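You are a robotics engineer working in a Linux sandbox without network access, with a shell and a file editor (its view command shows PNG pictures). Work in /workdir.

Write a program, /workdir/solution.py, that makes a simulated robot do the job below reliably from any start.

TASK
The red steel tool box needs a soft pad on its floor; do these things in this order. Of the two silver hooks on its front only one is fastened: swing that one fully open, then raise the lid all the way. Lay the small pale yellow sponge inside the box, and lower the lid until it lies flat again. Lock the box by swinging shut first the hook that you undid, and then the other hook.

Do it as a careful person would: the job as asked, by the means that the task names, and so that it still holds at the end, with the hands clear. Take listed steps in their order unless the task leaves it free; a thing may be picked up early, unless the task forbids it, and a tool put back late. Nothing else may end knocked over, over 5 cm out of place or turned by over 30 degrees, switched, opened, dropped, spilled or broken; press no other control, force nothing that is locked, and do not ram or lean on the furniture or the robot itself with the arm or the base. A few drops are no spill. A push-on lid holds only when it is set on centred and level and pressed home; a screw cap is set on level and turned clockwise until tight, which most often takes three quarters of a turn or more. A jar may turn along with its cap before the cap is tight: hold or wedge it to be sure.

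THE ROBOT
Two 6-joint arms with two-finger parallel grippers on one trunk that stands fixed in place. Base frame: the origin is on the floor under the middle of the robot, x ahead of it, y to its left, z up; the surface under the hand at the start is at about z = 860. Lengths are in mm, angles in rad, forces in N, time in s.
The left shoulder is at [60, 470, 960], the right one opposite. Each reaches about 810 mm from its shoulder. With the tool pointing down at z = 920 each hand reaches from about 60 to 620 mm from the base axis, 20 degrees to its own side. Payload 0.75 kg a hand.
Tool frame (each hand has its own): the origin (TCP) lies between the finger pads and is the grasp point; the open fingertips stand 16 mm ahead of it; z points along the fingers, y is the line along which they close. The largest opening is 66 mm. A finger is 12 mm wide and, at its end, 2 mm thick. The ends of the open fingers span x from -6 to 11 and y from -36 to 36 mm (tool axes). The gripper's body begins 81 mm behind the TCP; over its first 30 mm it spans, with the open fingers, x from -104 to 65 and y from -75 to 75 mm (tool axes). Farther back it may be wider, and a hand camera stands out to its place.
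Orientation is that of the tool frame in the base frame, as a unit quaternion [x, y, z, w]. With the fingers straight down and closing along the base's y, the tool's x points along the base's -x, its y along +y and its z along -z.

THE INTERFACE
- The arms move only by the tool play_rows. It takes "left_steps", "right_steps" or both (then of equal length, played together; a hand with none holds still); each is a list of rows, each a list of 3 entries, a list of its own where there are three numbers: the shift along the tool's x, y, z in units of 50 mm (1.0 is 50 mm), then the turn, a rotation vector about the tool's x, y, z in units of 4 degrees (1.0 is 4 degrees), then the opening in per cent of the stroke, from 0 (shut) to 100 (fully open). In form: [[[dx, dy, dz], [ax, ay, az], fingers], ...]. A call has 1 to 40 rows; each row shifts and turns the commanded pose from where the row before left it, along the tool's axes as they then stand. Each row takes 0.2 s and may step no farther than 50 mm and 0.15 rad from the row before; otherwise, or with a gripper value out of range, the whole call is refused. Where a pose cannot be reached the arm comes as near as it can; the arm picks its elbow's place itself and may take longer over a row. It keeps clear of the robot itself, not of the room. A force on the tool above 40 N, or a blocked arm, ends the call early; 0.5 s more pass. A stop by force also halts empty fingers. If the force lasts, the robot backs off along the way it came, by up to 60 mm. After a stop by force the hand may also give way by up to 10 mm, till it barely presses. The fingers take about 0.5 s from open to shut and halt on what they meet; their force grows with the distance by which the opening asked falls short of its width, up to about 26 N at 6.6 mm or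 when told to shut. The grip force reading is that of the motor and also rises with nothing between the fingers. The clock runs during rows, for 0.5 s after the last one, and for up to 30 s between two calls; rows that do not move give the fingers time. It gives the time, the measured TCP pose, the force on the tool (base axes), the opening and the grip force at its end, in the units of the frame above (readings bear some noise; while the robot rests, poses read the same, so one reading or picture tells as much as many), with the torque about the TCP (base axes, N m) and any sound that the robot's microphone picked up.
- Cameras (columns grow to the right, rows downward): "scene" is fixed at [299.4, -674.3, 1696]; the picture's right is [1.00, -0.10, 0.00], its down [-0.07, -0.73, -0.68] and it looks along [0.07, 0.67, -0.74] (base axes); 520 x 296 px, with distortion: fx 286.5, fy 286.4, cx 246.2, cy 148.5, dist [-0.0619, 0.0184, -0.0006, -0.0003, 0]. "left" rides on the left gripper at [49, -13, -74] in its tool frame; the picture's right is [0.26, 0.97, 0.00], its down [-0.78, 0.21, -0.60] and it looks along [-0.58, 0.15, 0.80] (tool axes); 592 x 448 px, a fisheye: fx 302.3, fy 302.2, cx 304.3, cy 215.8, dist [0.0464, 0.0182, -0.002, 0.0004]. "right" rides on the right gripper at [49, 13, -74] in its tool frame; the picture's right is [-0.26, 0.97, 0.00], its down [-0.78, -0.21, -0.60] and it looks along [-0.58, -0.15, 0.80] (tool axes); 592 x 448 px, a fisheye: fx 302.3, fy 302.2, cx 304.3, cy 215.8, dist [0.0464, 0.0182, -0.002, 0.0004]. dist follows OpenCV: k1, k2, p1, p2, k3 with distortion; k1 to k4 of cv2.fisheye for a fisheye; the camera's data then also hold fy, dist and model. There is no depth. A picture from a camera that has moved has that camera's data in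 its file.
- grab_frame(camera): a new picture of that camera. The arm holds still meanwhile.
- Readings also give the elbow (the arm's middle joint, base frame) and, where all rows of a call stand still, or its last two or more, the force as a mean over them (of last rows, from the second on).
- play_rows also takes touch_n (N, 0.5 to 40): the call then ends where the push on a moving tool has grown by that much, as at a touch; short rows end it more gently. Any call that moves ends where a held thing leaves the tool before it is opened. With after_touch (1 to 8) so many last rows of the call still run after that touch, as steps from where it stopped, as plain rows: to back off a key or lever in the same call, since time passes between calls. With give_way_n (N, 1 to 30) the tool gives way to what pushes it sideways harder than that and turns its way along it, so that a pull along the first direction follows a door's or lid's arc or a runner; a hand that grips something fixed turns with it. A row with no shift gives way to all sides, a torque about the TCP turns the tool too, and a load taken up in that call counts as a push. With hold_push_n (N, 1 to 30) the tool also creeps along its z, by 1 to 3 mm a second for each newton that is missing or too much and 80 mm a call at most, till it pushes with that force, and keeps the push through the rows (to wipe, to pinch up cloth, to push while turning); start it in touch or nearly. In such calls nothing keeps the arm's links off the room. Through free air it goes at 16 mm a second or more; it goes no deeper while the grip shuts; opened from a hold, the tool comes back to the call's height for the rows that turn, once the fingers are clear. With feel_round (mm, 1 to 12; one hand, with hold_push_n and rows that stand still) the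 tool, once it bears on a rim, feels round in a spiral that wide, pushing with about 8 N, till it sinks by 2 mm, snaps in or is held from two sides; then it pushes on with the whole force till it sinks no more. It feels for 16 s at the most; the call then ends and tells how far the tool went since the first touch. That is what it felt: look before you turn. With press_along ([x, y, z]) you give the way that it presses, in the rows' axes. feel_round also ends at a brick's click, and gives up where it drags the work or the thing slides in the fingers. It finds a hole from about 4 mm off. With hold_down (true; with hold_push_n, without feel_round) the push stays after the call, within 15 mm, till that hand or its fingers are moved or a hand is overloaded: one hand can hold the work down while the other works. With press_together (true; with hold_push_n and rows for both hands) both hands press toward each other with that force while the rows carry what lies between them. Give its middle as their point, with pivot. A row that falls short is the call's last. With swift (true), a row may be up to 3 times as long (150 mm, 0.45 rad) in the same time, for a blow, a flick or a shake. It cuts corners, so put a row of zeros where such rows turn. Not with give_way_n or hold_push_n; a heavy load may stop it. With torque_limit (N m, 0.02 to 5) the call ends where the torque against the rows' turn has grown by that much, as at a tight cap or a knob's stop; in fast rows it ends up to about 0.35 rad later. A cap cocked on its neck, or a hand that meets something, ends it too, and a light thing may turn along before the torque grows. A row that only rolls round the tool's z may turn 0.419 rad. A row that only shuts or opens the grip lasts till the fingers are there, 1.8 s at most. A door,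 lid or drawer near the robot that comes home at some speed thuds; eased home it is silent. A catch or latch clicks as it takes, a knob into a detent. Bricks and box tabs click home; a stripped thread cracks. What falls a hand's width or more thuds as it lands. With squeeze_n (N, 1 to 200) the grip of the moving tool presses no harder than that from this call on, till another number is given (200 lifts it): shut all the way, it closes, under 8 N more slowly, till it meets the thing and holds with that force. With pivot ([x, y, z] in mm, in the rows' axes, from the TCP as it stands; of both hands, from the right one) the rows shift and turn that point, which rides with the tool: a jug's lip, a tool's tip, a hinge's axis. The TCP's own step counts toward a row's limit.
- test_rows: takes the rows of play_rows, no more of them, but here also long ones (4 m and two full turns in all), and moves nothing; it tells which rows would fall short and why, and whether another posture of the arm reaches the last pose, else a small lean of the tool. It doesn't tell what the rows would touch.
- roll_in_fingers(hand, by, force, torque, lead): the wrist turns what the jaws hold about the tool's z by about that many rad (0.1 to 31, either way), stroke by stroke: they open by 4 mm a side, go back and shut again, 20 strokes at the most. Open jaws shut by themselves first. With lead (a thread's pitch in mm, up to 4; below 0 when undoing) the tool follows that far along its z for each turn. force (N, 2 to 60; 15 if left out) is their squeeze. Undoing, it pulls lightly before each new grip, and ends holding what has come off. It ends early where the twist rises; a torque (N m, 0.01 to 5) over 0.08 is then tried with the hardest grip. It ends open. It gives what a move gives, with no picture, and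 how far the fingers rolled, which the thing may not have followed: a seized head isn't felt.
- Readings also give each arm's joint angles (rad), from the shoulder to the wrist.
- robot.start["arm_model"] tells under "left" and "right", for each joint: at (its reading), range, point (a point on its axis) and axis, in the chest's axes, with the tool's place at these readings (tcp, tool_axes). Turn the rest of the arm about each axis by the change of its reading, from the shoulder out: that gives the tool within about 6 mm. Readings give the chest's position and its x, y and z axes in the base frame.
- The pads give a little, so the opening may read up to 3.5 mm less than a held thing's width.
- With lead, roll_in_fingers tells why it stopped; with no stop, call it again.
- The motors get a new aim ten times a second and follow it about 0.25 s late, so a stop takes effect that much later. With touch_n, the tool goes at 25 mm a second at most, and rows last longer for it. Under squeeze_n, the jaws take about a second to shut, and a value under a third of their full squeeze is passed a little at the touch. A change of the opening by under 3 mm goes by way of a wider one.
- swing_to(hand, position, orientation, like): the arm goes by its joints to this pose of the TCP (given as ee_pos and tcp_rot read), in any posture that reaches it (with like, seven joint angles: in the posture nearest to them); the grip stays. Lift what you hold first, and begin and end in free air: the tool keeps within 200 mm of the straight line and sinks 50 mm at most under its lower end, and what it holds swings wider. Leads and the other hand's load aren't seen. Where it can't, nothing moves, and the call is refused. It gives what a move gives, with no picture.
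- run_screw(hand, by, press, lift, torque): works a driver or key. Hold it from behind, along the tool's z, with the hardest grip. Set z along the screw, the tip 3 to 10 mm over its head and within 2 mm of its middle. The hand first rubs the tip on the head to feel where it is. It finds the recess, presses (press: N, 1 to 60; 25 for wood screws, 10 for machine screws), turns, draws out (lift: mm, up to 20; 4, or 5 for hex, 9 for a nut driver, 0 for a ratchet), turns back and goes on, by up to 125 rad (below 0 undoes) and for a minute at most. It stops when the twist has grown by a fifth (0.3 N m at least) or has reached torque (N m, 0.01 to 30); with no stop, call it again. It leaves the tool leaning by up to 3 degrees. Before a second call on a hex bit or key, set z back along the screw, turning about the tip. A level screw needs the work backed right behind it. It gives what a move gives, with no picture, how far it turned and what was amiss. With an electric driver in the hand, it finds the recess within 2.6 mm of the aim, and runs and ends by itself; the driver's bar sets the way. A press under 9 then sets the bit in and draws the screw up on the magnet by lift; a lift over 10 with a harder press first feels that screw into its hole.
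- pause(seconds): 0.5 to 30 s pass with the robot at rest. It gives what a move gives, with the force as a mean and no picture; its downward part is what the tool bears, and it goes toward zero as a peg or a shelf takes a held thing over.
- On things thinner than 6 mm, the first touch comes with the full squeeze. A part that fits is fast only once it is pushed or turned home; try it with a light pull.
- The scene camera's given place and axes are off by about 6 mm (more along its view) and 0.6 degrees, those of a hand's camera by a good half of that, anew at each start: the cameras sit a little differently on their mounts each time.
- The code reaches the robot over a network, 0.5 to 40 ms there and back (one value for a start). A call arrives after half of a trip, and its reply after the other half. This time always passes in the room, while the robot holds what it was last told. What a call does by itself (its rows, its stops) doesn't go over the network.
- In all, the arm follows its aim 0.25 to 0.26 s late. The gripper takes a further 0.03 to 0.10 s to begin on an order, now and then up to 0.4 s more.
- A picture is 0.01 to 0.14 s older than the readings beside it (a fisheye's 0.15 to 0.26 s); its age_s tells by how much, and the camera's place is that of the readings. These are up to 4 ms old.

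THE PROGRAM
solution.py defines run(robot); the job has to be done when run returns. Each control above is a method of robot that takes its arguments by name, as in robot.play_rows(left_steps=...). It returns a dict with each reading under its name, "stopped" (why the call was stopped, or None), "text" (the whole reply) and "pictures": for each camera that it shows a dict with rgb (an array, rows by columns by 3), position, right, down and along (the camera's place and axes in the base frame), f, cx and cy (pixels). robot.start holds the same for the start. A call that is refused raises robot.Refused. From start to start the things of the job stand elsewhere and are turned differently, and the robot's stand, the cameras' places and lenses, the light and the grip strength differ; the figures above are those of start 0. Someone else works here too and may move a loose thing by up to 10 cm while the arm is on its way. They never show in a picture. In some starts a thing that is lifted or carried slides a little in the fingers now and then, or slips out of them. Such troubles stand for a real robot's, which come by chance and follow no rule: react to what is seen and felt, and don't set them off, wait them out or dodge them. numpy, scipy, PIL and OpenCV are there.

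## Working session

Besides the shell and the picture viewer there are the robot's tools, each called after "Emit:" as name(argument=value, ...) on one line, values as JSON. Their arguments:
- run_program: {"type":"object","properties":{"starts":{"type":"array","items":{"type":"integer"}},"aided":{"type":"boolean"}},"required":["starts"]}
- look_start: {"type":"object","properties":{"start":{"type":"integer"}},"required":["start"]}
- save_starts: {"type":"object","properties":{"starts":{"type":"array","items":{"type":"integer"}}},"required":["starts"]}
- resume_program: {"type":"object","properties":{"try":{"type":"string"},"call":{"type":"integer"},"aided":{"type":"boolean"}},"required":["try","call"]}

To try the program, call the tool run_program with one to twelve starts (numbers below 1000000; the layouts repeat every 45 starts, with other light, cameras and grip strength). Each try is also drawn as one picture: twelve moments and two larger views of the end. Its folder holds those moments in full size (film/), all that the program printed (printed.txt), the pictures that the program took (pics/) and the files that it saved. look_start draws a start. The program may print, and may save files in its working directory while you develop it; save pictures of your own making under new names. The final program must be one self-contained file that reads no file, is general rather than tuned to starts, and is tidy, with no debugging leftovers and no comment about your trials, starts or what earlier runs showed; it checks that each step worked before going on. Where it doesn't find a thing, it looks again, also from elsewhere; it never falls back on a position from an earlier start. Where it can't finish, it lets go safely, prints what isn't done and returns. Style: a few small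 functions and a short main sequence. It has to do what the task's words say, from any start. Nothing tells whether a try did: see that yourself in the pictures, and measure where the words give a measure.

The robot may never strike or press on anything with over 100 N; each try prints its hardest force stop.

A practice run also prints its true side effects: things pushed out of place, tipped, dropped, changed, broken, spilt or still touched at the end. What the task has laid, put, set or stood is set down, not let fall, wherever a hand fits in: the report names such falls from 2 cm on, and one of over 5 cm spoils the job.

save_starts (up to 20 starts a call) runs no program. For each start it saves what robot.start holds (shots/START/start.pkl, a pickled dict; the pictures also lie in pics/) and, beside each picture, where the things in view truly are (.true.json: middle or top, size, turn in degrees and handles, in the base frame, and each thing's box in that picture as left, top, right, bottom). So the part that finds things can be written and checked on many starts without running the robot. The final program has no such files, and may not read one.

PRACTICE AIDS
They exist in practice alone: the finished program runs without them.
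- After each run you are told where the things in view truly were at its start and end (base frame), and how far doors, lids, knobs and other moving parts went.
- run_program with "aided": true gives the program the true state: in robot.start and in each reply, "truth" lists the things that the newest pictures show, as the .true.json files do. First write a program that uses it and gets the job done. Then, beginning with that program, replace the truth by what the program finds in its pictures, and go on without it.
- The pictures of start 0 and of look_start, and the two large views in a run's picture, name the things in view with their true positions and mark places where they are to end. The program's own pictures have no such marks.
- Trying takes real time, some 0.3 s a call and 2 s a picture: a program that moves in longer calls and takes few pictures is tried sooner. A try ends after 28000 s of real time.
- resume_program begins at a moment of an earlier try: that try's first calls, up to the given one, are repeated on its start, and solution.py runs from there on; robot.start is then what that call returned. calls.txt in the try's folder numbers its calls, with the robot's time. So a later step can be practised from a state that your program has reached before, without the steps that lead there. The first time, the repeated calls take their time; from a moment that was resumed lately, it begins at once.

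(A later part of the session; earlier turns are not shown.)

```bash
cd /workdir; cat src/1_*.py src/2_*.py
```

```text
"""Unhook and open the red tool box, lay the sponge inside, close the box and hook it again.

Every contact is aimed by fitting a model of the box to a hand camera's picture. Where a part of the
box is out of the arms' reach, the box is slid closer by its handle and put back at the end.
Lengths are in mm and angles in degrees; poses are 4x4 matrices, or arrays of them.
"""
import itertools
from collections import namedtuple

import cv2
import numpy as np
from numpy.linalg import inv, norm
from scipy.ndimage import map_coordinates
from scipy.optimize import least_squares, minimize
from scipy.spatial import ConvexHull
from scipy.spatial.distance import cdist
from scipy.spatial.transform import Rotation

TABLE = 860


class Trouble(Exception):
    """A step did not have the effect that it should have."""


# ---------------------------------------------------------------- geometry

def shift(*xyz):
    """Translation by a vector, or by three coordinates."""
    v = np.asarray(xyz[0]) if len(xyz) == 1 else np.stack(np.broadcast_arrays(*xyz), -1)
    T = np.tile(np.eye(4), v.shape[:-1] + (1, 1))
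    T[..., :3, 3] = v
    return T


def turn(axis, degrees):
    i, j = {"x": (1, 2), "y": (2, 0), "z": (0, 1)}[axis]
    a = np.radians(degrees)
    T = np.tile(np.eye(4), np.shape(a) + (1, 1))
    T[..., i, i], T[..., i, j], T[..., j, i], T[..., j, j] = np.cos(a), -np.sin(a), np.sin(a), np.cos(a)
    return T


def pose(rotation, position=(0, 0, 0)):
    T = shift(position)
    T[..., :3, :3] = rotation
    return T


def spin(degrees):
    """Rotation matrix of a rotation vector."""
    return Rotation.from_rotvec(degrees, degrees=True).as_matrix()


def spin_of(T):
    return Rotation.from_matrix(T[..., :3, :3]).as_rotvec(degrees=True)


def apply(T, points):
    return np.asarray(points, float) @ np.swapaxes(T[..., :3, :3], -1, -2) + T[..., None, :3, 3]


def unit(v):
    return v / (norm(v, axis=-1, keepdims=True) + 1e-12)


def angle(y, x):
    return np.degrees(np.arctan2(y, x))


def on_table(x, y, yaw):
    return shift(x, y, TABLE) @ turn("z", yaw)


def flat(T):
    """The x, y and yaw of a pose."""
    return np.array([T[0, 3], T[1, 3], angle(T[1, 0], T[0, 0])])


def combinations(*values):
    """Every combination of the values, as one column for each argument."""
    return np.array(list(itertools.product(*values)), float).T[..., None]


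class Solid:
    """A convex solid, with the colour that it has in pictures."""

    def __init__(self, points, colour=None):
        hull = ConvexHull(points)
        self.points, self.colour = hull.points[hull.vertices], colour
        self.planes = np.unique(hull.equations.round(5), axis=0)

    def gap(self, points):
        return (points @ self.planes[:, :3].T + self.planes[:, 3]).max(-1)

    def ray_lengths(self, eye, rays):
        slopes = rays @ self.planes[:, :3].T
        lengths = -(self.planes[:, :3] @ eye + self.planes[:, 3]) / np.where(abs(slopes) < 1e-9, 1e-9, slopes)
        entry = np.where(slopes < 0, lengths, 0).max(1)
        return np.where(entry < np.where(slopes >= 0, lengths, np.inf).min(1), entry, np.inf)

    def outline(self, eye, spacing):
        """Points along the outline as seen from the eye, and the outline's direction there."""
        gaps = self.planes[:, :3] @ eye + self.planes[:, 3]
        if gaps.max() < 1:
            return np.zeros((0, 3)), np.zeros((0, 3))
        ahead, sights = -self.planes[gaps.argmax(), :3], self.points - eye
        ring = self.points[ConvexHull(sights @ across(ahead).T / (sights @ ahead)[:, None]).vertices]
        sides = np.roll(ring, -1, 0) - ring
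        counts = (norm(sides, axis=1) / spacing + 0.7).astype(int)
        side = np.repeat(np.arange(len(ring)), counts)
        along = np.concatenate([(np.arange(n) + 0.5) / max(n, 1) for n in counts])
        return ring[side] + sides[side] * along[:, None], unit(sides[side])


def across(direction):
    first = unit(np.cross(direction, [0.3, 0.5, 0.8]))
    return np.array([first, np.cross(unit(direction), first)])


def block(x, y, z, colour=None, rounding=0):
    signs = np.array(list(itertools.product((-1, 1), repeat=3)))
    corners = np.array(list(itertools.product(x, y, z))) - rounding * signs
    return Solid(np.concatenate([corners + rounding * signs * unit(d) for d in signs[1:] + 1]), colour)


def rod(start, end, radius, colour):
    t = np.arange(12) * np.pi / 6
    ring = radius * np.column_stack([np.cos(t), np.sin(t)]) @ across(np.subtract(end, start))
    return Solid(np.concatenate([ring + start, ring + end]), colour)


# ---------------------------------------------------------------- the things
# Box frame: origin under the middle of the box, x from its left hook to its right one, y to its back.

LID_OPEN, HOOK_OPEN, BOX_GYRATION = 105, 60, 110
HOOK_X, HOOK_Z, PIN_Y, PIN_Z, HANDLE_Z = (-120, 120), 85, -114.3, 140.8, 200.5
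DISC = rod((0, -109, 0), (0, -103.2, 0), 12, "metal")
HOOK = [block((5.6, 13), (-109, -103.2), (0, 67.4), "unknown"), block((-12, 13), (-109, -103.2), (60.6, 68.4), "unknown"),
        block((7.5, 11), (-125, -109), (44, 63), "unknown")]
SHELL = block((-200, 200), (-100, 100), (0, 167), "red", 6)
BODY = block((-200, 200), (-100, 100), (0, 122), "red", 6)
LID = block((-200, 200), (-100, 100), (118, 167), "red", 6)
LID_FITTINGS = ([rod((-48, 0, HANDLE_Z), (48, 0, HANDLE_Z), 4.3, "chrome")]
                + [block((x - 13, x + 13), (-9, 9), (167, 209), "unknown") for x in (-60, 60)]
                + [rod((x, -115.2, PIN_Z), (x, -113.4, PIN_Z), 5.9, "metal") for x in HOOK_X]
                + [rod((x, -114, PIN_Z), (x, -100, PIN_Z), 3.3, "metal") for x in HOOK_X])
SPONGE = block((-32.5, 32.5), (-22.5, 22.5), (0, 28), "yellow", 5)


def lid_frame(degrees):
    return shift(0, 102, 120) @ turn("x", -np.asarray(degrees)) @ shift(0, -102, -120)


def hook_frame(index, degrees):
    return shift(HOOK_X[index], 0, HOOK_Z) @ turn("y", degrees)


class Box:
    """What is known of the box; a hook whose angle is not known has None."""

    def __init__(self, place, lid, hooks):
        self.pose, self.lid, self.hooks = place, lid, hooks

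    def parts(self):
        lid = lid_frame(self.lid)
        parts = [(BODY, np.eye(4)), (LID, lid)] if self.lid else [(SHELL, lid)]
        parts += [(solid, lid) for solid in LID_FITTINGS]
        for index, degrees in enumerate(self.hooks):
            solids = [DISC] if degrees is None else [DISC] + HOOK
            parts += [(solid, hook_frame(index, degrees or 0)) for solid in solids]
        return parts


# ---------------------------------------------------------------- the hand, in the tool frame

STROKE = 66
FINGER = [Solid([(-2, -1.5, 17), (11, -1.5, 17), (11, 3, 17), (-2, 3, 17), (-28, 0, -60), (-28, 32, -60),
                 (-10, -1, -10), (19, -1, -25), (19, 19, -25), (25, 0, -60), (25, 32, -60)], "unknown"),
          Solid([(x, y, z) for x, z in ((18, -33), (26, -42), (31, -50), (31, -58), (26, -85), (-25, -85), (-22, -40))
                 for y in (0, 34)], "unknown")]
FINGER_EDGES = [((-0.57, -0.33, 15.15), (-17.52, 4.1, -35), 14), ((1.4, -0.33, 15.15), (5.3, -0.33, 15.15), 4),
                ((9.53, 1.3, 14), (16.75, 15.1, -20), 14)]
FINGERTIP_SKIN = np.array(  # of the shut fingers, from the middle of their end, with a margin
    [(u * (7 + 0.27 * d) - 0.06 * d, v * (2.8 + 0.39 * d), -d)
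     for d in range(22) for u in (-1, 0, 1) for v in (-1, 0, 1) if u or v])
HAND_BALLS = np.array(  # x, y, z, radius: the finger roots, the rail, the two cameras and the wrist
    [(x, y, -50, 4) for x in (-14, 18) for y in (-18, 18)] + [(x, y, -22, 0) for x in (-9, 13) for y in (-12, 12)]
    + [(x, y, -95, 15) for x in (-15, 10) for y in np.linspace(-62, 62, 6)]
    + [(52, -13, -80, 14), (52, 13, -80, 14), (-88, 0, -120, 28), (-50, 0, -120, 18)]
    + [(-5, 0, z, 36) for z in (-140, -170, -200)], float)


def finger_frames(opening):
    return [np.diag([1, side, 1, 1.0]) @ shift(0, opening / 2, 0) for side in (1, -1)]


def camera_mount(side):
    axes = [[0.256 * side, -0.7753, -0.5773], [0.9667, 0.2055 * side, 0.1527 * side], [0, -0.5971, 0.8022]]
    return pose(Rotation.from_matrix(axes).as_matrix(), (49, -13 * side, -74))
```

```bash
cd /workdir; cat src/3_*.py src/4_*.py
```

```text
# ---------------------------------------------------------------- pictures

class View:
    """A picture, the pose of its camera, and the fingers that stand in it."""

    def __init__(self, picture, camera=None, fingers=()):
        self.picture, self.fingers = picture, list(fingers)
        axes = np.column_stack([picture["right"], picture["down"], picture["along"]])
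        self.camera = pose(Rotation.from_matrix(axes).as_matrix(), picture["position"]) if camera is None else camera
        self.fisheye = picture["model"] == "fisheye"
        self.lens = [*picture["dist"][:4 if self.fisheye else 2][::-1], 1]
        self.focal, self.centre = [picture["f"], picture["fy"]], [picture["cx"], picture["cy"]]
        self.rgb = cv2.GaussianBlur(picture["rgb"].astype(np.float32), (0, 0), 0.6)
        red, green, blue = cv2.split(self.rgb)
        self.redness = (red - green - abs(green - blue)) / (red + 20)
        self.yellowness = (green - blue - 0.5 * abs(red - green)) / (green + 20)

    def project(self, points):
        """Pixels of points that are given in the camera's frame."""
        radius = norm(points[..., :2], axis=-1, keepdims=True) + 1e-9
        t = np.arctan2(radius, points[..., 2:])
        t = t if self.fisheye else np.tan(np.minimum(t, 1))
        return points[..., :2] / radius * t * np.polyval(self.lens, t * t) * self.focal + self.centre

    def rays(self, pixels):
        xy = (pixels - self.centre) / self.focal
        radius = t = norm(xy, axis=-1, keepdims=True) + 1e-9
        for _ in range(6):
            t = radius / np.polyval(self.lens, t * t)
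        t = t if self.fisheye else np.arctan(t)
        return np.concatenate([xy / radius * np.sin(t), np.cos(t)], -1)

    def pixels(self, points):
        return self.project(apply(inv(self.camera), points))

    def on_plane(self, pixels, height):
        rays = self.rays(pixels) @ self.camera[:3, :3].T
        return self.camera[:3, 3] + rays * (height - self.camera[2, 3]) / np.minimum(rays[..., 2:], -1e-3)

    def shows(self, pixels):
        """Which pixels lie in the picture and clear of the fingers."""
        shown = (pixels > 4).all(-1) & (pixels < np.array(self.rgb.shape[1::-1]) - 5).all(-1)
        if self.fingers:
            shown &= (first_hits(self.fingers, self.rays(pixels.reshape(-1, 2))) < 0).reshape(shown.shape)
        return shown

    def normals(self, points, directions):
        tangents = unit(self.project(points + 0.1 * directions) - self.project(points))
        return tangents[:, ::-1] * [1, -1]


def sample(image, pixels):
    return map_coordinates(image, [pixels[..., 1], pixels[..., 0]], order=1, mode="nearest")


def first_hits(parts, rays):
    """For each ray from the camera, the index of the part that it meets first, or -1."""
    lengths = np.array([solid.ray_lengths(inv(T)[:3, 3], rays @ T[:3, :3]) for solid, T in parts])
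    return np.where(np.isfinite(lengths.min(0)), lengths.argmin(0), -1)


def find_steps(image, fine_image, pixels, normals, reach):
    """Where the image drops along each normal, and by how much; the fine image places the drop exactly."""
    offsets = np.arange(-reach - 2, reach + 2.1, 0.5)
    line = pixels[:, None] + offsets[:, None] * normals[:, None]
    coarse, fine, offsets = sample(image, line), sample(fine_image, line), offsets[3:-3]
    drops, slopes = coarse[:, :-6] - coarse[:, 6:], fine[:, 2:-4] - fine[:, 4:-2]
    best = np.argmax(np.minimum(drops, 0.3) * (1 - 0.5 * (offsets / reach) ** 2) + 0.2 * drops, 1)
    near = np.clip(best[:, None] + np.arange(-4, 5), 0, len(offsets) - 1)
    weights = np.maximum(np.take_along_axis(slopes, near, 1), 1e-3) ** 2
    found = pixels + normals * np.average(offsets[near], 1, weights)[:, None]
    return found, drops[np.arange(len(best)), best]


def fit_edges(view, edges, images, least_step, frame, spread, reaches):
    """The motion that lays a model's edges on the picture's, and which edges then agree.

    The spread tells how far the model is likely to be shifted along the frame's axes and turned about them.
    """
    def motion(x):
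        return frame @ pose(spin(x[3:]), x[:3]) @ inv(frame)

    def misses(x):
        return ((view.project(apply(motion(x), points)) - found) * normals).sum(1)

    x, stiffness, agree = np.zeros(6), np.array(spread) ** -2.0, np.zeros(0, bool)
    for reach in reaches:
        points, normals = edges(motion(x), reach)
        if len(points) < 10:
            continue
        found, steps = find_steps(*images, view.project(points), normals, reach)
        points, scale = apply(inv(motion(x)), points), max(reach / 4, 0.8)
        for _ in range(4):
            miss = misses(x)
            slopes = np.array([misses(x + 0.01 * e) - miss for e in np.eye(6)]) / 0.01
            weighted = slopes * (steps > least_step) / (2 * scale + 2 * miss ** 2 / scale)
            x = x - np.linalg.solve(weighted @ slopes.T + np.diag(stiffness), weighted @ miss + stiffness * x)
        agree = (steps > least_step) & (abs(misses(x)) < 1.5)
    return motion(x), agree


def fit_mount(view, mount):
    """The true place of a hand camera, from the edges of the open fingers in its picture."""
    def edges(motion, _):
        points, normals = [], []
        for frame, (start, end, count) in itertools.product(finger_frames(STROKE), FINGER_EDGES):
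            T, line = motion @ inv(mount) @ frame, np.linspace(start, end, count + 1)[1:]
            inner = np.column_stack([np.full(count, 3), np.ones(count), np.minimum(line[:, 2] - 3, 12)])
            line, inner = apply(T, line), apply(T, inner)
            normal = view.normals(line, unit(line[-1] - line[0]))
            outward = ((view.project(line) - view.project(inner)) * normal).sum(1, keepdims=True)
            points, normals = points + [line], normals + [normal * np.sign(outward)]
        return np.concatenate(points), np.concatenate(normals)

    grey = view.rgb.mean(2)
    motion, agree = fit_edges(view, edges, (-0.3 * np.log(grey + 25), -grey), 0.09,
                              np.eye(4), (3, 3, 3, 0.2, 0.2, 0.2), (25, 15, 8, 5, 3, 3))
    return mount @ inv(motion) if agree.mean() > 0.5 else mount


def fit_box(view, box, frame, spread, reaches):
    """The pose of the box near the one expected, and which of its visible edges agree with the picture."""
    expected = inv(view.camera) @ box.pose

    def edges(motion, reach):
        parts = [(solid, motion @ expected @ T) for solid, T in box.parts()]
        outlines = [(i, T, *solid.outline(inv(T)[:3, 3], 6 if solid.colour == "red" else 2))
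                    for i, (solid, T) in enumerate(parts) if solid.colour != "unknown"]
        owners = np.concatenate([np.full(len(p), i) for i, _, p, _ in outlines])
        points = np.concatenate([apply(T, p) for _, T, p, _ in outlines])
        normals = view.normals(points, np.concatenate([d @ T[:3, :3].T for _, T, _, d in outlines]))
        pixels, scene = view.project(points), parts + view.fingers
        colours = np.array([solid.colour for solid, _ in scene] + ["none"])
        inner, rim, beside, outer = [first_hits(scene, view.rays(pixels + d * normals)) for d in (-2, -0.3, 0.3, 2)]
        red = colours[owners] == "red"
        backdrop = np.where(red, "none", "red")
        clean = ((rim == owners) & (colours[inner] == colours[owners]) & (colours[beside] == backdrop)
                 & (colours[outer] == backdrop) & view.shows(pixels))
        handle = colours[owners] == "chrome"
        near_handle = (cdist(pixels, pixels[handle & (rim == owners)]) < min(reach, 20)).any(1)
        upward = (motion @ expected @ lid_frame(box.lid))[:3, 2]
        mirrors_lid = handle & (unit(view.rays(pixels + normals) - view.rays(pixels)) @ upward < -0.2)
        clean &= np.where(red, ~near_handle, ~mirrors_lid & (reach < 10))
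        return points[clean], (normals * np.where(red, 1, -1)[:, None])[clean]

    images = np.minimum(view.redness, 0.27), view.rgb[..., 0] - view.rgb[..., 1]
    motion, agree = fit_edges(view, edges, images, 0.12, inv(view.camera) @ frame, spread, reaches)
    return view.camera @ motion @ expected, agree


def blobs(mask, least_area):
    """The convex outlines of a mask's patches, the largest first, each with its pixels."""
    count, labels, stats, _ = cv2.connectedComponentsWithStats(
        cv2.morphologyEx(mask.astype(np.uint8), cv2.MORPH_OPEN, np.ones((3, 3), np.uint8)))
    for label in sorted(range(1, count), key=lambda i: -stats[i, cv2.CC_STAT_AREA]):
        if stats[label, cv2.CC_STAT_AREA] >= least_area:
            pixels = np.argwhere(labels == label)[:, ::-1].astype(np.float32)
            yield cv2.convexHull(np.concatenate([pixels + d for d in np.float32([[.5, 0], [-.5, 0], [0, .5], [0, -.5]])])), pixels


def match_outline(view, points, outline, yaws=(0, 60, 120)):
    """Where on the table a thing must stand to have this outline, and how well it fills it (0 to 1)."""
    def misfit(x):
        hull = cv2.convexHull(view.pixels(apply(on_table(*x), points)).astype(np.float32))
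        shared = cv2.intersectConvexConvex(hull, outline)[0]
        return -shared / (cv2.contourArea(hull) + cv2.contourArea(outline) - shared)

    middle = view.on_plane((outline.min(0) + outline.max(0)) / 2, TABLE + points[:, 2].mean())[0]
    starts = [[*middle[:2], yaw] + np.diag([0, 15, 15, 15])[:, 1:] for yaw in yaws]
    best = min((minimize(misfit, s[0], method="Nelder-Mead", options={"initial_simplex": s, "xatol": 0.5, "fatol": 0.01})
                for s in starts), key=lambda result: result.fun)
    return on_table(*best.x), -best.fun


def find_box(view, lid, yaws):
    """A rough pose of the box with its lid at this angle, and how sure that is."""
    points = np.concatenate([BODY.points, apply(lid_frame(lid), LID.points)])
    patches = list(blobs(view.redness > 0.2, 60))
    outlines = [cv2.convexHull(np.concatenate([p[0] for p in patches[:n]])) for n in (1, 2)[:len(patches)]]
    return max((match_outline(view, points, o, yaws) for o in outlines), key=lambda m: m[1], default=(None, 0))


def find_sponge(views):
    """The pose of the patch that is most like the sponge, or None if none is like it."""
    matches = [(None, 0.62)]
    for view, least in itertools.product(views, (0.09, 0.13)):
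        for outline, pixels in blobs(view.yellowness > least, 30):
            middle = view.on_plane(pixels.mean(0), TABLE + 14)
            distance = norm(middle - view.camera[:3, 3])
            size = np.sqrt(len(pixels)) * distance / view.focal[0]
            if 35 < size < 90 and norm(middle[:2]) < 800 and view.shows(outline[:, 0]).all():
                place, fill = match_outline(view, SPONGE.points, outline)
                shades = sample(view.rgb[..., 1], pixels)
                pallor = np.percentile(shades, 40) / np.percentile(view.rgb[..., 1], 80)
                solidity = len(pixels) / cv2.contourArea(outline)
                matches.append((place, fill * solidity * min(pallor / 1.2, 1)))
    print('sponge', max([m[1] for m in matches[1:]], default=0), [flat(m[0]).round() for m in matches[1:] if m[1] == max(k[1] for k in matches[1:])]) #DBG
    return max(matches, key=lambda match: match[1])[0]


def yellow_area(view, box):
    """The area of the box's floor that looks yellow, in square mm."""
    floor = combinations(range(-190, 191, 5), range(-90, 91, 5), [20])[..., 0].T
    pixels = view.pixels(apply(box.pose, floor))
    return 25 * (view.shows(pixels) & (sample(view.yellowness, pixels) > 0.07)).sum()


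def metal_share(view, box, points):
    """For each set of points in the box's frame, the share that does not look red."""
    pixels = view.pixels(apply(box.pose, points))
    shown = view.shows(pixels)
    metal = np.clip((0.3 - sample(view.redness, pixels)) / 0.15, 0, 1)
    return (metal * shown).sum(-1) / np.maximum(shown.sum(-1), 0.6 * shown.shape[-1])


def front_evidence(views, box):
    """Positive where the hooks' discs are seen on what is taken for the front, negative where they are missing."""
    discs = np.array([(x + dx, -108, HOOK_Z + dz) for x in HOOK_X for dx in (-6, 0, 6) for dz in (-6, 0, 6)])
    evidence = 0
    for view, disc in itertools.product(views, np.split(discs, 2)):
        facing = -unit(apply(inv(box.pose), [view.camera[:3, 3]])[0] - disc[4])[1]
        contrast = metal_share(view, box, disc) - metal_share(view, box, disc - [28, 0, 0])
        evidence += max(facing - 0.1, 0) * view.shows(view.pixels(apply(box.pose, disc))).mean() * (contrast - 0.35)
    return evidence


def hook_angle(view, box, index):
    """The angle at which the hook's outline stands out best from the red around it, or None."""
    def contrast(degrees):
        T = inv(view.camera) @ box.pose @ hook_frame(index, degrees)
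        points, directions = map(np.concatenate, zip(*[solid.outline(inv(T)[:3, 3], 2) for solid in HOOK]))
        points = apply(T, points)
        pixels, normals = view.project(points), view.normals(points, directions @ T[:3, :3].T)
        inner, outer = pixels - 1.5 * normals, pixels + 1.5 * normals
        free = first_hits([(solid, T) for solid in (DISC, *HOOK)], view.rays(outer)) < 0
        shown = free & view.shows(inner) & view.shows(outer)
        drops = np.clip(2 - 2 * sample(red, inner) / sample(red, outer), -1, 1)
        return drops[shown].sum() / max(shown.sum(), 0.6 * free.sum())

    red = np.maximum(view.rgb[..., 0] - view.rgb[..., 1], 0) + 10
    angles = np.arange(-6, HOOK_OPEN + 7)
    contrasts = np.array([contrast(degrees) for degrees in angles])
    if contrasts.max() < 0.3:
        return None
    return np.average(angles, weights=np.maximum(contrasts - 0.85 * contrasts.max(), 0))


def table_edge(views, box):
    """The x of the table's near edge: the first long straight step in colour between the box and the robot."""
    xs = np.arange(apply(box.pose, SHELL.points)[:, 0].min(), 100, -3)
    grid = np.stack(np.broadcast_arrays(xs[:, None], box.pose[1, 3] + np.arange(-500, 500, 10), TABLE), -1)
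    strengths = []
    for view in views:
        pixels = view.pixels(grid)
        shown = view.shows(pixels) & (sample(view.redness, pixels) < 0.2)
        shades = np.stack([np.log(sample(channel, pixels) + 20) for channel in cv2.split(view.rgb)], -1)
        steps, valid = shades[4:] - shades[:-4], shown[4:] & shown[:-4]
        strengths.append([norm(np.median(s[v], 0)) if v.sum() > 20 else 0 for s, v in zip(steps, valid)])
    strengths = np.sort(strengths, 0)[-2]
    print('edge',[(int(x),round(float(v),2)) for x,v in zip(xs[2:-2],strengths) if v>0.1][::2]) #DBG
    if strengths.max() < 0.15:
        raise Trouble("the table's edge was not seen")
    return xs[2:-2][np.argmax(strengths > max(0.15, strengths.max() / 2))] - 5


# ---------------------------------------------------------------- the arms

UPPER_ARM, FOREARM, HAND_LENGTH = 305.9, 300, 199.7
JOINT_LOW, JOINT_HIGH = np.array([[-175, -92, 0, -175, 0, -175], [175, 81, 166, 175, 126, 175]])
JOINT_STEPS = np.array([3, 2.5, 3, 6, 5, 7])
ERROR_SPREAD = np.array([1, 1, 1, 3, 2, 2, 8, 8, 4])


def links(side, joints):
    """Frames at the elbow, the wrist and the tool; side is 1 for the left arm and -1 for the right one."""
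    waist, shoulder, elbow, roll, pitch, twist = np.moveaxis(joints, -1, 0)
    E = shift(60, 470 * side, 960) @ turn("z", waist) @ turn("y", shoulder) @ shift(0, 0, UPPER_ARM)
    W = E @ turn("y", elbow) @ shift(0, 0, FOREARM)
    return E, W, W @ turn("z", roll) @ turn("y", pitch) @ turn("z", twist) @ shift(0, 0, HAND_LENGTH)


def joints_for(side, tool):
    """The joint angles for a pose of the tool, and the wrist's distance from the shoulder."""
    x, y, z = np.moveaxis(tool[..., :3, 3] - HAND_LENGTH * tool[..., :3, 2] - [60, 470 * side, 960], -1, 0)
    reach = norm([x, y, z], axis=0)
    bend = np.arccos(np.clip((reach ** 2 - UPPER_ARM ** 2 - FOREARM ** 2) / (2 * UPPER_ARM * FOREARM), -1, 1))
    shoulder = angle(np.hypot(x, y), z) - angle(FOREARM * np.sin(bend), UPPER_ARM + FOREARM * np.cos(bend))
    hand = turn("y", -shoulder - np.degrees(bend)) @ turn("z", -angle(y, x)) @ tool
    return np.stack([angle(y, x), shoulder, np.degrees(bend), angle(hand[..., 1, 2], hand[..., 0, 2]),
                     angle(norm(hand[..., :2, 2], axis=-1), hand[..., 2, 2]),
                     angle(hand[..., 2, 1], -hand[..., 2, 0])], -1), reach


def softness(side, joints):
    """How far each joint sags under the arm's weight, and how far friction holds it back."""
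    level = turn("z", -joints[0])
    upper, fore, hand = [(level @ T)[:2, 2] for T in links(side, joints)]
    load, twist = 0.89 * upper[0] + 0.32 * fore[0] + 0.23 * hand[0], -0.54 * fore[0] * hand[1]
    sag = [0, 0.43 + load, 0.21 + 0.14 * fore[0] + 0.12 * hand[0], twist, -0.03, 0]
    return np.array(sag), np.array([0.16, 0.65 + 0.6 * abs(load), 0.4, 0.1 + 0.5 * abs(twist), 0.15, 0.15])


def between(start, end, step, turn_step):
    """Poses on the straight way from start to end, no more than a step apart."""
    rotation, offset = spin_of(inv(start) @ end), end[:3, 3] - start[:3, 3]
    count = int(max(norm(offset) / step, norm(rotation) / turn_step)) + 1
    t = np.arange(1, count + 1)[:, None] / count
    return pose(start[:3, :3] @ spin(t * rotation), start[:3, 3] + t * offset)


def eased(postures):
    """The same way, begun and ended slowly."""
    count = len(postures) + 3
    speeds = np.minimum(np.minimum(np.arange(count) + 1.5, np.arange(count, 0, -1)), 5)
    stations = np.cumsum(speeds) / speeds.sum() * (len(postures) - 1)
    return np.array([np.interp(stations, range(len(postures)), joint) for joint in postures.T]).T


class Arm:
    """One arm. Its joints and its stand are a little off from the readings; pictures teach it by how much."""

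    def __init__(self, robot, name):
        self.robot, self.name, self.side = robot, name, 1 if name == "left" else -1
        self.errors, self.sightings = np.zeros(9), []
        self.mount, self.opening = fit_mount(View(robot.start["pictures"][name]), camera_mount(self.side)), STROKE
        self.note(robot.start)
        self.aim, self.heading = None, np.zeros(6)

    def note(self, reply):
        rotation = Rotation.from_quat(reply[self.name + "_tcp_rot"]).as_matrix()
        self.joints = joints_for(self.side, pose(rotation, reply[self.name + "_ee_pos"]))[0]
        self.width = reply[self.name + "_gripper_width"]

    def true_pose(self, joints, errors):
        return shift(errors[6:]) @ links(self.side, joints + errors[:6])[2]

    def postures(self, poses):
        """The joint readings with which the hand is truly at these poses."""
        return joints_for(self.side, shift(-self.errors[6:]) @ poses)[0] - self.errors[:6]

    @property
    def pose(self):
        return self.true_pose(self.joints, self.errors)

    def learn(self, seen):
        """Choose the errors that put the hand where it is seen now, and near where it was seen in other postures."""
        def misses(errors):
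            gaps = inv(poses) @ self.true_pose(joints, errors)
            return np.append(weights * np.hstack([gaps[:, :3, 3] / 3, spin_of(gaps) / 0.5]), errors / ERROR_SPREAD)

        self.sightings = [s for s in self.sightings if abs(s[0] - self.joints).max() > 12] + [(self.joints, seen)]
        joints, poses = map(np.array, zip(*self.sightings))
        weights = np.c_[[1] * (len(poses) - 1) + [20]]
        self.errors = least_squares(misses, self.errors).x

    def view(self):
        picture = self.robot.grab_frame(camera=self.name)["pictures"][self.name]
        fingers = [(solid, inv(self.mount) @ T) for T in finger_frames(self.width) for solid in FINGER]
        return View(picture, self.pose @ self.mount, fingers)

    def take_aim(self):
        """Make the commanded pose a known one, since rows count from it."""
        if self.aim is None:
            self.heading = np.zeros(6)
            self.aim = links(self.side, self.joints - softness(self.side, self.joints)[0])[2]
            orientation = Rotation.from_matrix(self.aim[:3, :3]).as_quat().tolist()
            try:
                self.note(self.robot.swing_to(hand=self.name, position=self.aim[:3, 3].tolist(), orientation=orientation))
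            except self.robot.Refused:
                self.aim = links(self.side, self.joints)[2]
        return self.aim

    def play(self, aims, **options):
        """Send the aims as rows, and one more that stands still."""
        for first in range(0, len(aims), 39):
            part = np.array([self.aim, *aims[first:first + 39]])
            steps = inv(part[:-1]) @ part[1:]
            rows = [[(step[:3, 3] / 50).tolist(), (spin_of(step) / 4).tolist(), 100 * self.opening / STROKE]
                    for step in [*steps, np.eye(4)]]
            reply = self.robot.play_rows(**{self.name + "_steps": rows}, **options)
            self.note(reply)
            self.aim = None if reply["stopped"] else part[-1]
            if reply["stopped"]:
                raise Trouble(f"the {self.name} arm was stopped: {reply['stopped']}")

    def follow(self, postures):
        """Go through the postures, aiming each joint beyond its sag and its friction."""
        aims, last = [self.take_aim()], self.joints
        start = self.joints #DBG
        for joints in eased(np.array([last, *postures])):
            self.heading, last = np.clip(self.heading + (joints - last) / 0.08, -1, 1), joints
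            sag, friction = softness(self.side, joints)
            aim = links(self.side, np.clip(joints - sag + friction * self.heading, JOINT_LOW, JOINT_HIGH))[2]
            aims += list(between(aims[-1], aim, 45, 8))
        self.play(aims[1:])
        dbg_follow(self, start, joints) #DBG
        if abs(self.joints - last).max() > 8:
            self.aim = None
            raise Trouble(f"the {self.name} arm did not get to where it was sent")

    def move(self, poses, step=8):
        """Go through the poses in straight lines, by a step a row."""
        poses = np.concatenate([[self.pose], np.reshape(poses, (-1, 4, 4))])
        way = np.concatenate([between(a, b, step, min(step / 3, 4)) for a, b in zip(poses, poses[1:])])
        self.follow(self.postures(way))

    def travel(self, goal, height):
        """Go to a pose by the joints, above a height: a long arm draws its shoulder back, a folded one lifts straight up."""
        line, rise = np.linspace(self.joints, self.postures(goal), 12), np.arange(0, 60, 2)
        folded = np.clip((line[:, 2:3] - 70) / 40, 0, 1)
        drawn_back = line[:, None] - (rise * (1 - folded))[..., None] * np.eye(6)[1]
        raised = shift(0, 0, 5 * rise * folded) @ links(self.side, drawn_back)[2]
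        lowest = apply(raised, [*HAND_BALLS[:, :3], (0, 0, 0)])[..., 2].min(-1) - 20
        raised = raised[np.arange(12), np.minimum(lowest, height).argmax(1)]
        route = [line[0], *joints_for(self.side, raised)[0], line[-1]]
        self.follow(np.concatenate([np.linspace(a, b, int(abs((b - a) / JOINT_STEPS).max()) + 2)[1:]
                                    for a, b in zip(route, route[1:])]))

    def grip(self, opening, force=200):
        if opening != self.opening:
            self.opening = opening
            self.play([self.take_aim()] * (8 if force < 200 else 2), squeeze_n=force)
        return self.width
```

```bash
cd /workdir; cat src/5_*.py
```

```text
# ---------------------------------------------------------------- plans
# A plan offers many paths of the tool in the box's frame, each from a pose clear of the work and back to one.

Plan = namedtuple("Plan", "paths dislike lid")
FLOOR = 4
DOWN = turn("y", 180)
WALLS = [block((x - 2, x + 2), (-100, 100), (0, 120)) for x in (-198, 198)] + [
    block((-200, 200), (y - 2, y + 2), (0, 120)) for y in (-98, 98)]
LID_OBSTACLES = [block((-200, 200), (-100, 100), (118, 167)), block((-66, 66), (-3, 3), (160, 203))]


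def make_plan(work, dislike, lid, stand_off):
    before, after = shift(0, 0, -np.broadcast_to(stand_off, 2))
    paths = np.concatenate([work[:, :1] @ before, work, work[:, -1:] @ after], 1)
    return Plan(paths, dislike.ravel(), np.pad(np.broadcast_to(lid, work.shape[1]), 1, "edge"))


def hook_plan(index, goal, attempt=0):
    """The shut fingertips push the hook's tab round its arc; on opening they first pass in front of the pin."""
    if goal == HOOK_OPEN:
        sense, angles = 1, np.linspace(-25, goal + 4 + 2 * attempt, 10)
        depth = np.interp(angles, (24, 36), (-120.3 + attempt, -114))
    else:
        sense, angles, depth = -1, np.linspace(HOOK_OPEN + 14, goal - 7 - 3 * attempt, 10), -112
    shut, opened, outward, roll = combinations(
        (-20, 0, 15, 30, 45), (-20, 0, 15, 25, 35), (6, 10, 15, 22, 35, 50, 65), range(-45, 46, 15))
    along = shut + (opened - shut) * np.clip(angles / HOOK_OPEN, 0, 1)
    hand = turn("y", along) @ turn("x", outward) @ turn("z", 90 + roll) @ DOWN
    skin = apply(turn("y", -angles) @ hand, FINGERTIP_SKIN)
    z = 50 + 5 * np.maximum(sense * np.sin(np.radians(along - angles)), 0)
    heights = skin[..., 2] + z[..., None]
    y = depth - np.where(heights < 66, skin[..., 1], -99).max(-1)
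    at_tab = (skin[..., 1] + y[..., None] > -125) & (abs(heights - 53.5) < 9.5)
    x = 9.25 - sense * (1.75 + np.where(at_tab, sense * skin[..., 0], 0).max(-1))
    tips = hook_frame(index, angles) @ shift(x, y, z) @ turn("y", -angles)
    dislike = (roll / 120) ** 2 + ((shut - opened) / 100) ** 2 + ((opened - 20) / 100) ** 2 + ((outward - 40) / 150) ** 2
    return make_plan(tips @ hand @ shift(-4.4, 0, -15.2), dislike, 0, 80)


def handle_grip(about, along, flip):
    return turn("x", about) @ turn("y", along) @ turn("z", flip) @ DOWN @ shift(-2.5, 0, -2)


def slide_plan(offset):
    about, along, flip = combinations(range(-50, 51, 10), range(-50, 51, 10), (0, 180))
    grip = shift(offset, 0, HANDLE_Z) @ handle_grip(about, along, flip)
    return make_plan(np.repeat(grip, 2, 1), (about ** 2 + along ** 2) / 150 ** 2, 0, (110, 60))


def lid_plan(start, goal):
    """The handle, or a pin of the lid, is pinched so that it can swivel between the fingers."""
    angles = np.linspace(start, goal, 15)
    share = angles / LID_OPEN

    def carried(x, y, z):
        return shift((lid_frame(angles) @ shift(x, y, z))[..., :3, 3])

    shut, raised, along, flip = combinations((-40, -25, -10), (-55, -65, -75), (-45, -30, -15, 0, 15, 30, 45), (0, 180))
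    by_handle = carried(0 * flip, 0, HANDLE_Z) @ handle_grip(shut + (raised - shut) * share, along, flip)
    x, shut, raised = combinations(HOOK_X, (45, 60), (50, 60, 70))
    by_pin = (carried(x, PIN_Y, PIN_Z) @ turn("x", shut + (raised - shut) * share) @ turn("z", 90) @ DOWN
              @ shift(-3.5, 0, -7))
    dislike = np.concatenate([(along / 150) ** 2, ((raised - shut) / 80) ** 2])
    return make_plan(np.concatenate([by_handle, by_pin]), dislike, angles, 55)


def sponge_plan(sponge):
    """The sponge, at this pose in the box's frame, is gripped across its width and set down level."""
    lean, flip, x, swivel = combinations(range(-36, 37, 12), (0, 180), range(-100, 101, 25), range(-100, 101, 20))
    grip = shift(0, 0, 18) @ turn("y", lean) @ turn("z", flip) @ DOWN @ shift(-3, 0, -5)
    pick, lay = sponge @ grip, shift(x, 0, FLOOR) @ turn("z", angle(sponge[1, 0], sponge[0, 0]) + swivel) @ grip
    above_pick, above_lay = [shift(0, 0, 110) @ T @ shift(0, 0, -50) for T in (pick, lay)]
    way = [pick, halfway(pick, above_pick), above_pick, halfway(above_pick, above_lay), above_lay,
           halfway(lay, above_lay), lay, halfway(lay, above_lay), above_lay]
    dislike = (lean / 120) ** 2 + (x / 400) ** 2 + (swivel / 300) ** 2
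    return make_plan(np.concatenate(way, 1), dislike, LID_OPEN, (70, 0))


def halfway(first, second):
    return pose(first[..., :3, :3], (first[..., :3, 3] + second[..., :3, 3]) / 2)


def crowding(points, radii, lid, wanted):
    """How far balls in the box's frame fall short of the gap wanted to the box and the table."""
    on_lid = apply(inv(lid_frame(lid)), points)
    gaps = [solid.gap(points) for solid in WALLS] + [solid.gap(on_lid) for solid in LID_OBSTACLES] + [points[..., 2]]
    return (np.maximum(1 - (np.min(gaps, 0) - radii) / wanted, 0) ** 2).max(1).sum(-1) * 2


def strains(side, place, plan):
    """How hard each path is for an arm, with the box at this place: 0 is easy, and about 1 is the limit."""
    joints, reach = joints_for(side, place @ plan.paths)
    margins = np.minimum(joints - JOINT_LOW - [0, 0, 0, 0, 14, 0], JOINT_HIGH - joints).min(1)
    strain = (plan.dislike + (np.maximum(reach.max(1) - 500, 0) / 78) ** 2 + 99 * (reach.max(1) > 592)
              + (np.maximum(1 - margins / 14, 0) ** 2).sum(-1) * 1.5
              + 99 * (abs(np.diff(joints, axis=1)).max((1, 2)) > 100))
    able = strain < 5
    elbow, wrist, _ = [(inv(place) @ T)[..., None, :3, 3] for T in links(side, joints[able])]
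    forearm = wrist + (elbow - wrist) * np.linspace(0.2, 1, 5)[:, None]
    strain[able] += (crowding(apply(plan.paths[able], HAND_BALLS[:, :3]), HAND_BALLS[:, 3], plan.lid, 13)
                     + crowding(forearm, 35, plan.lid, 30))
    return strain


def easiest(place, plan):
    """The least strain of any path, with that arm's side and the path."""
    table = np.array([strains(side, place, plan) for side in (1, -1)])
    arm, path = np.unravel_index(table.argmin(), table.shape)
    return table.min(), (1, -1)[arm], plan.paths[path]


def clear_track(home, sponge, edge, swivel):
    """Corners (x, y, yaw) of the way along which the box may slide: past the sponge, to the table's edge, along it."""
    x, y, yaw = home
    near, away = min(edge + 105, x), np.sign(y - sponge[1, 3])
    for aside in y + away * np.r_[0, 25:200:10]:
        corners = np.array([home, (x, aside, yaw), (near, aside, yaw + swivel),
                            (near - 20, away * max(away * aside, 310), yaw + swivel)])
        places = on_table(*np.linspace(corners[1], corners[2], 8).T)
        if SHELL.gap(apply(inv(places), [sponge[:3, 3] + [0, 0, 14]])).min() > 65:
            break
    return corners


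def point_on(track, station):
    return np.array([np.interp(station, range(len(track)), column) for column in track.T])


def choose_stations(track, hook_plans, sponge):
    """The strain with the best stations on the track, the one for the hooks and the one for the lid and sponge."""
    stations = np.r_[0, 1.25:2:0.25, 2:3.01:0.125]
    points = np.array([point_on(track, station) for station in stations])
    hooks, lid = np.full((2, len(stations)), np.inf)
    for i, place in enumerate(on_table(*points.T)):
        if SHELL.gap(apply(inv(place), [(60, y, 900) for y in (-470, 470)])).min() > 125:
            hooks[i] = max(easiest(place, plan)[0] for plan in hook_plans)
            lid[i] = max(easiest(place, plan)[0] for plan in (lid_plan(0, LID_OPEN), sponge_plan(inv(place) @ sponge)))
    gaps = norm(points[:, None, :2] - points[:, :2], axis=-1)
    effort = 0.15 * (gaps > 0) + gaps / 1500
    total = (hooks + effort[0] / 2)[:, None] + (lid + effort[0] / 2) + effort
    i, j = np.unravel_index(total.argmin(), total.shape)
    return max(hooks[i], lid[j]), stations[i], stations[j]
```

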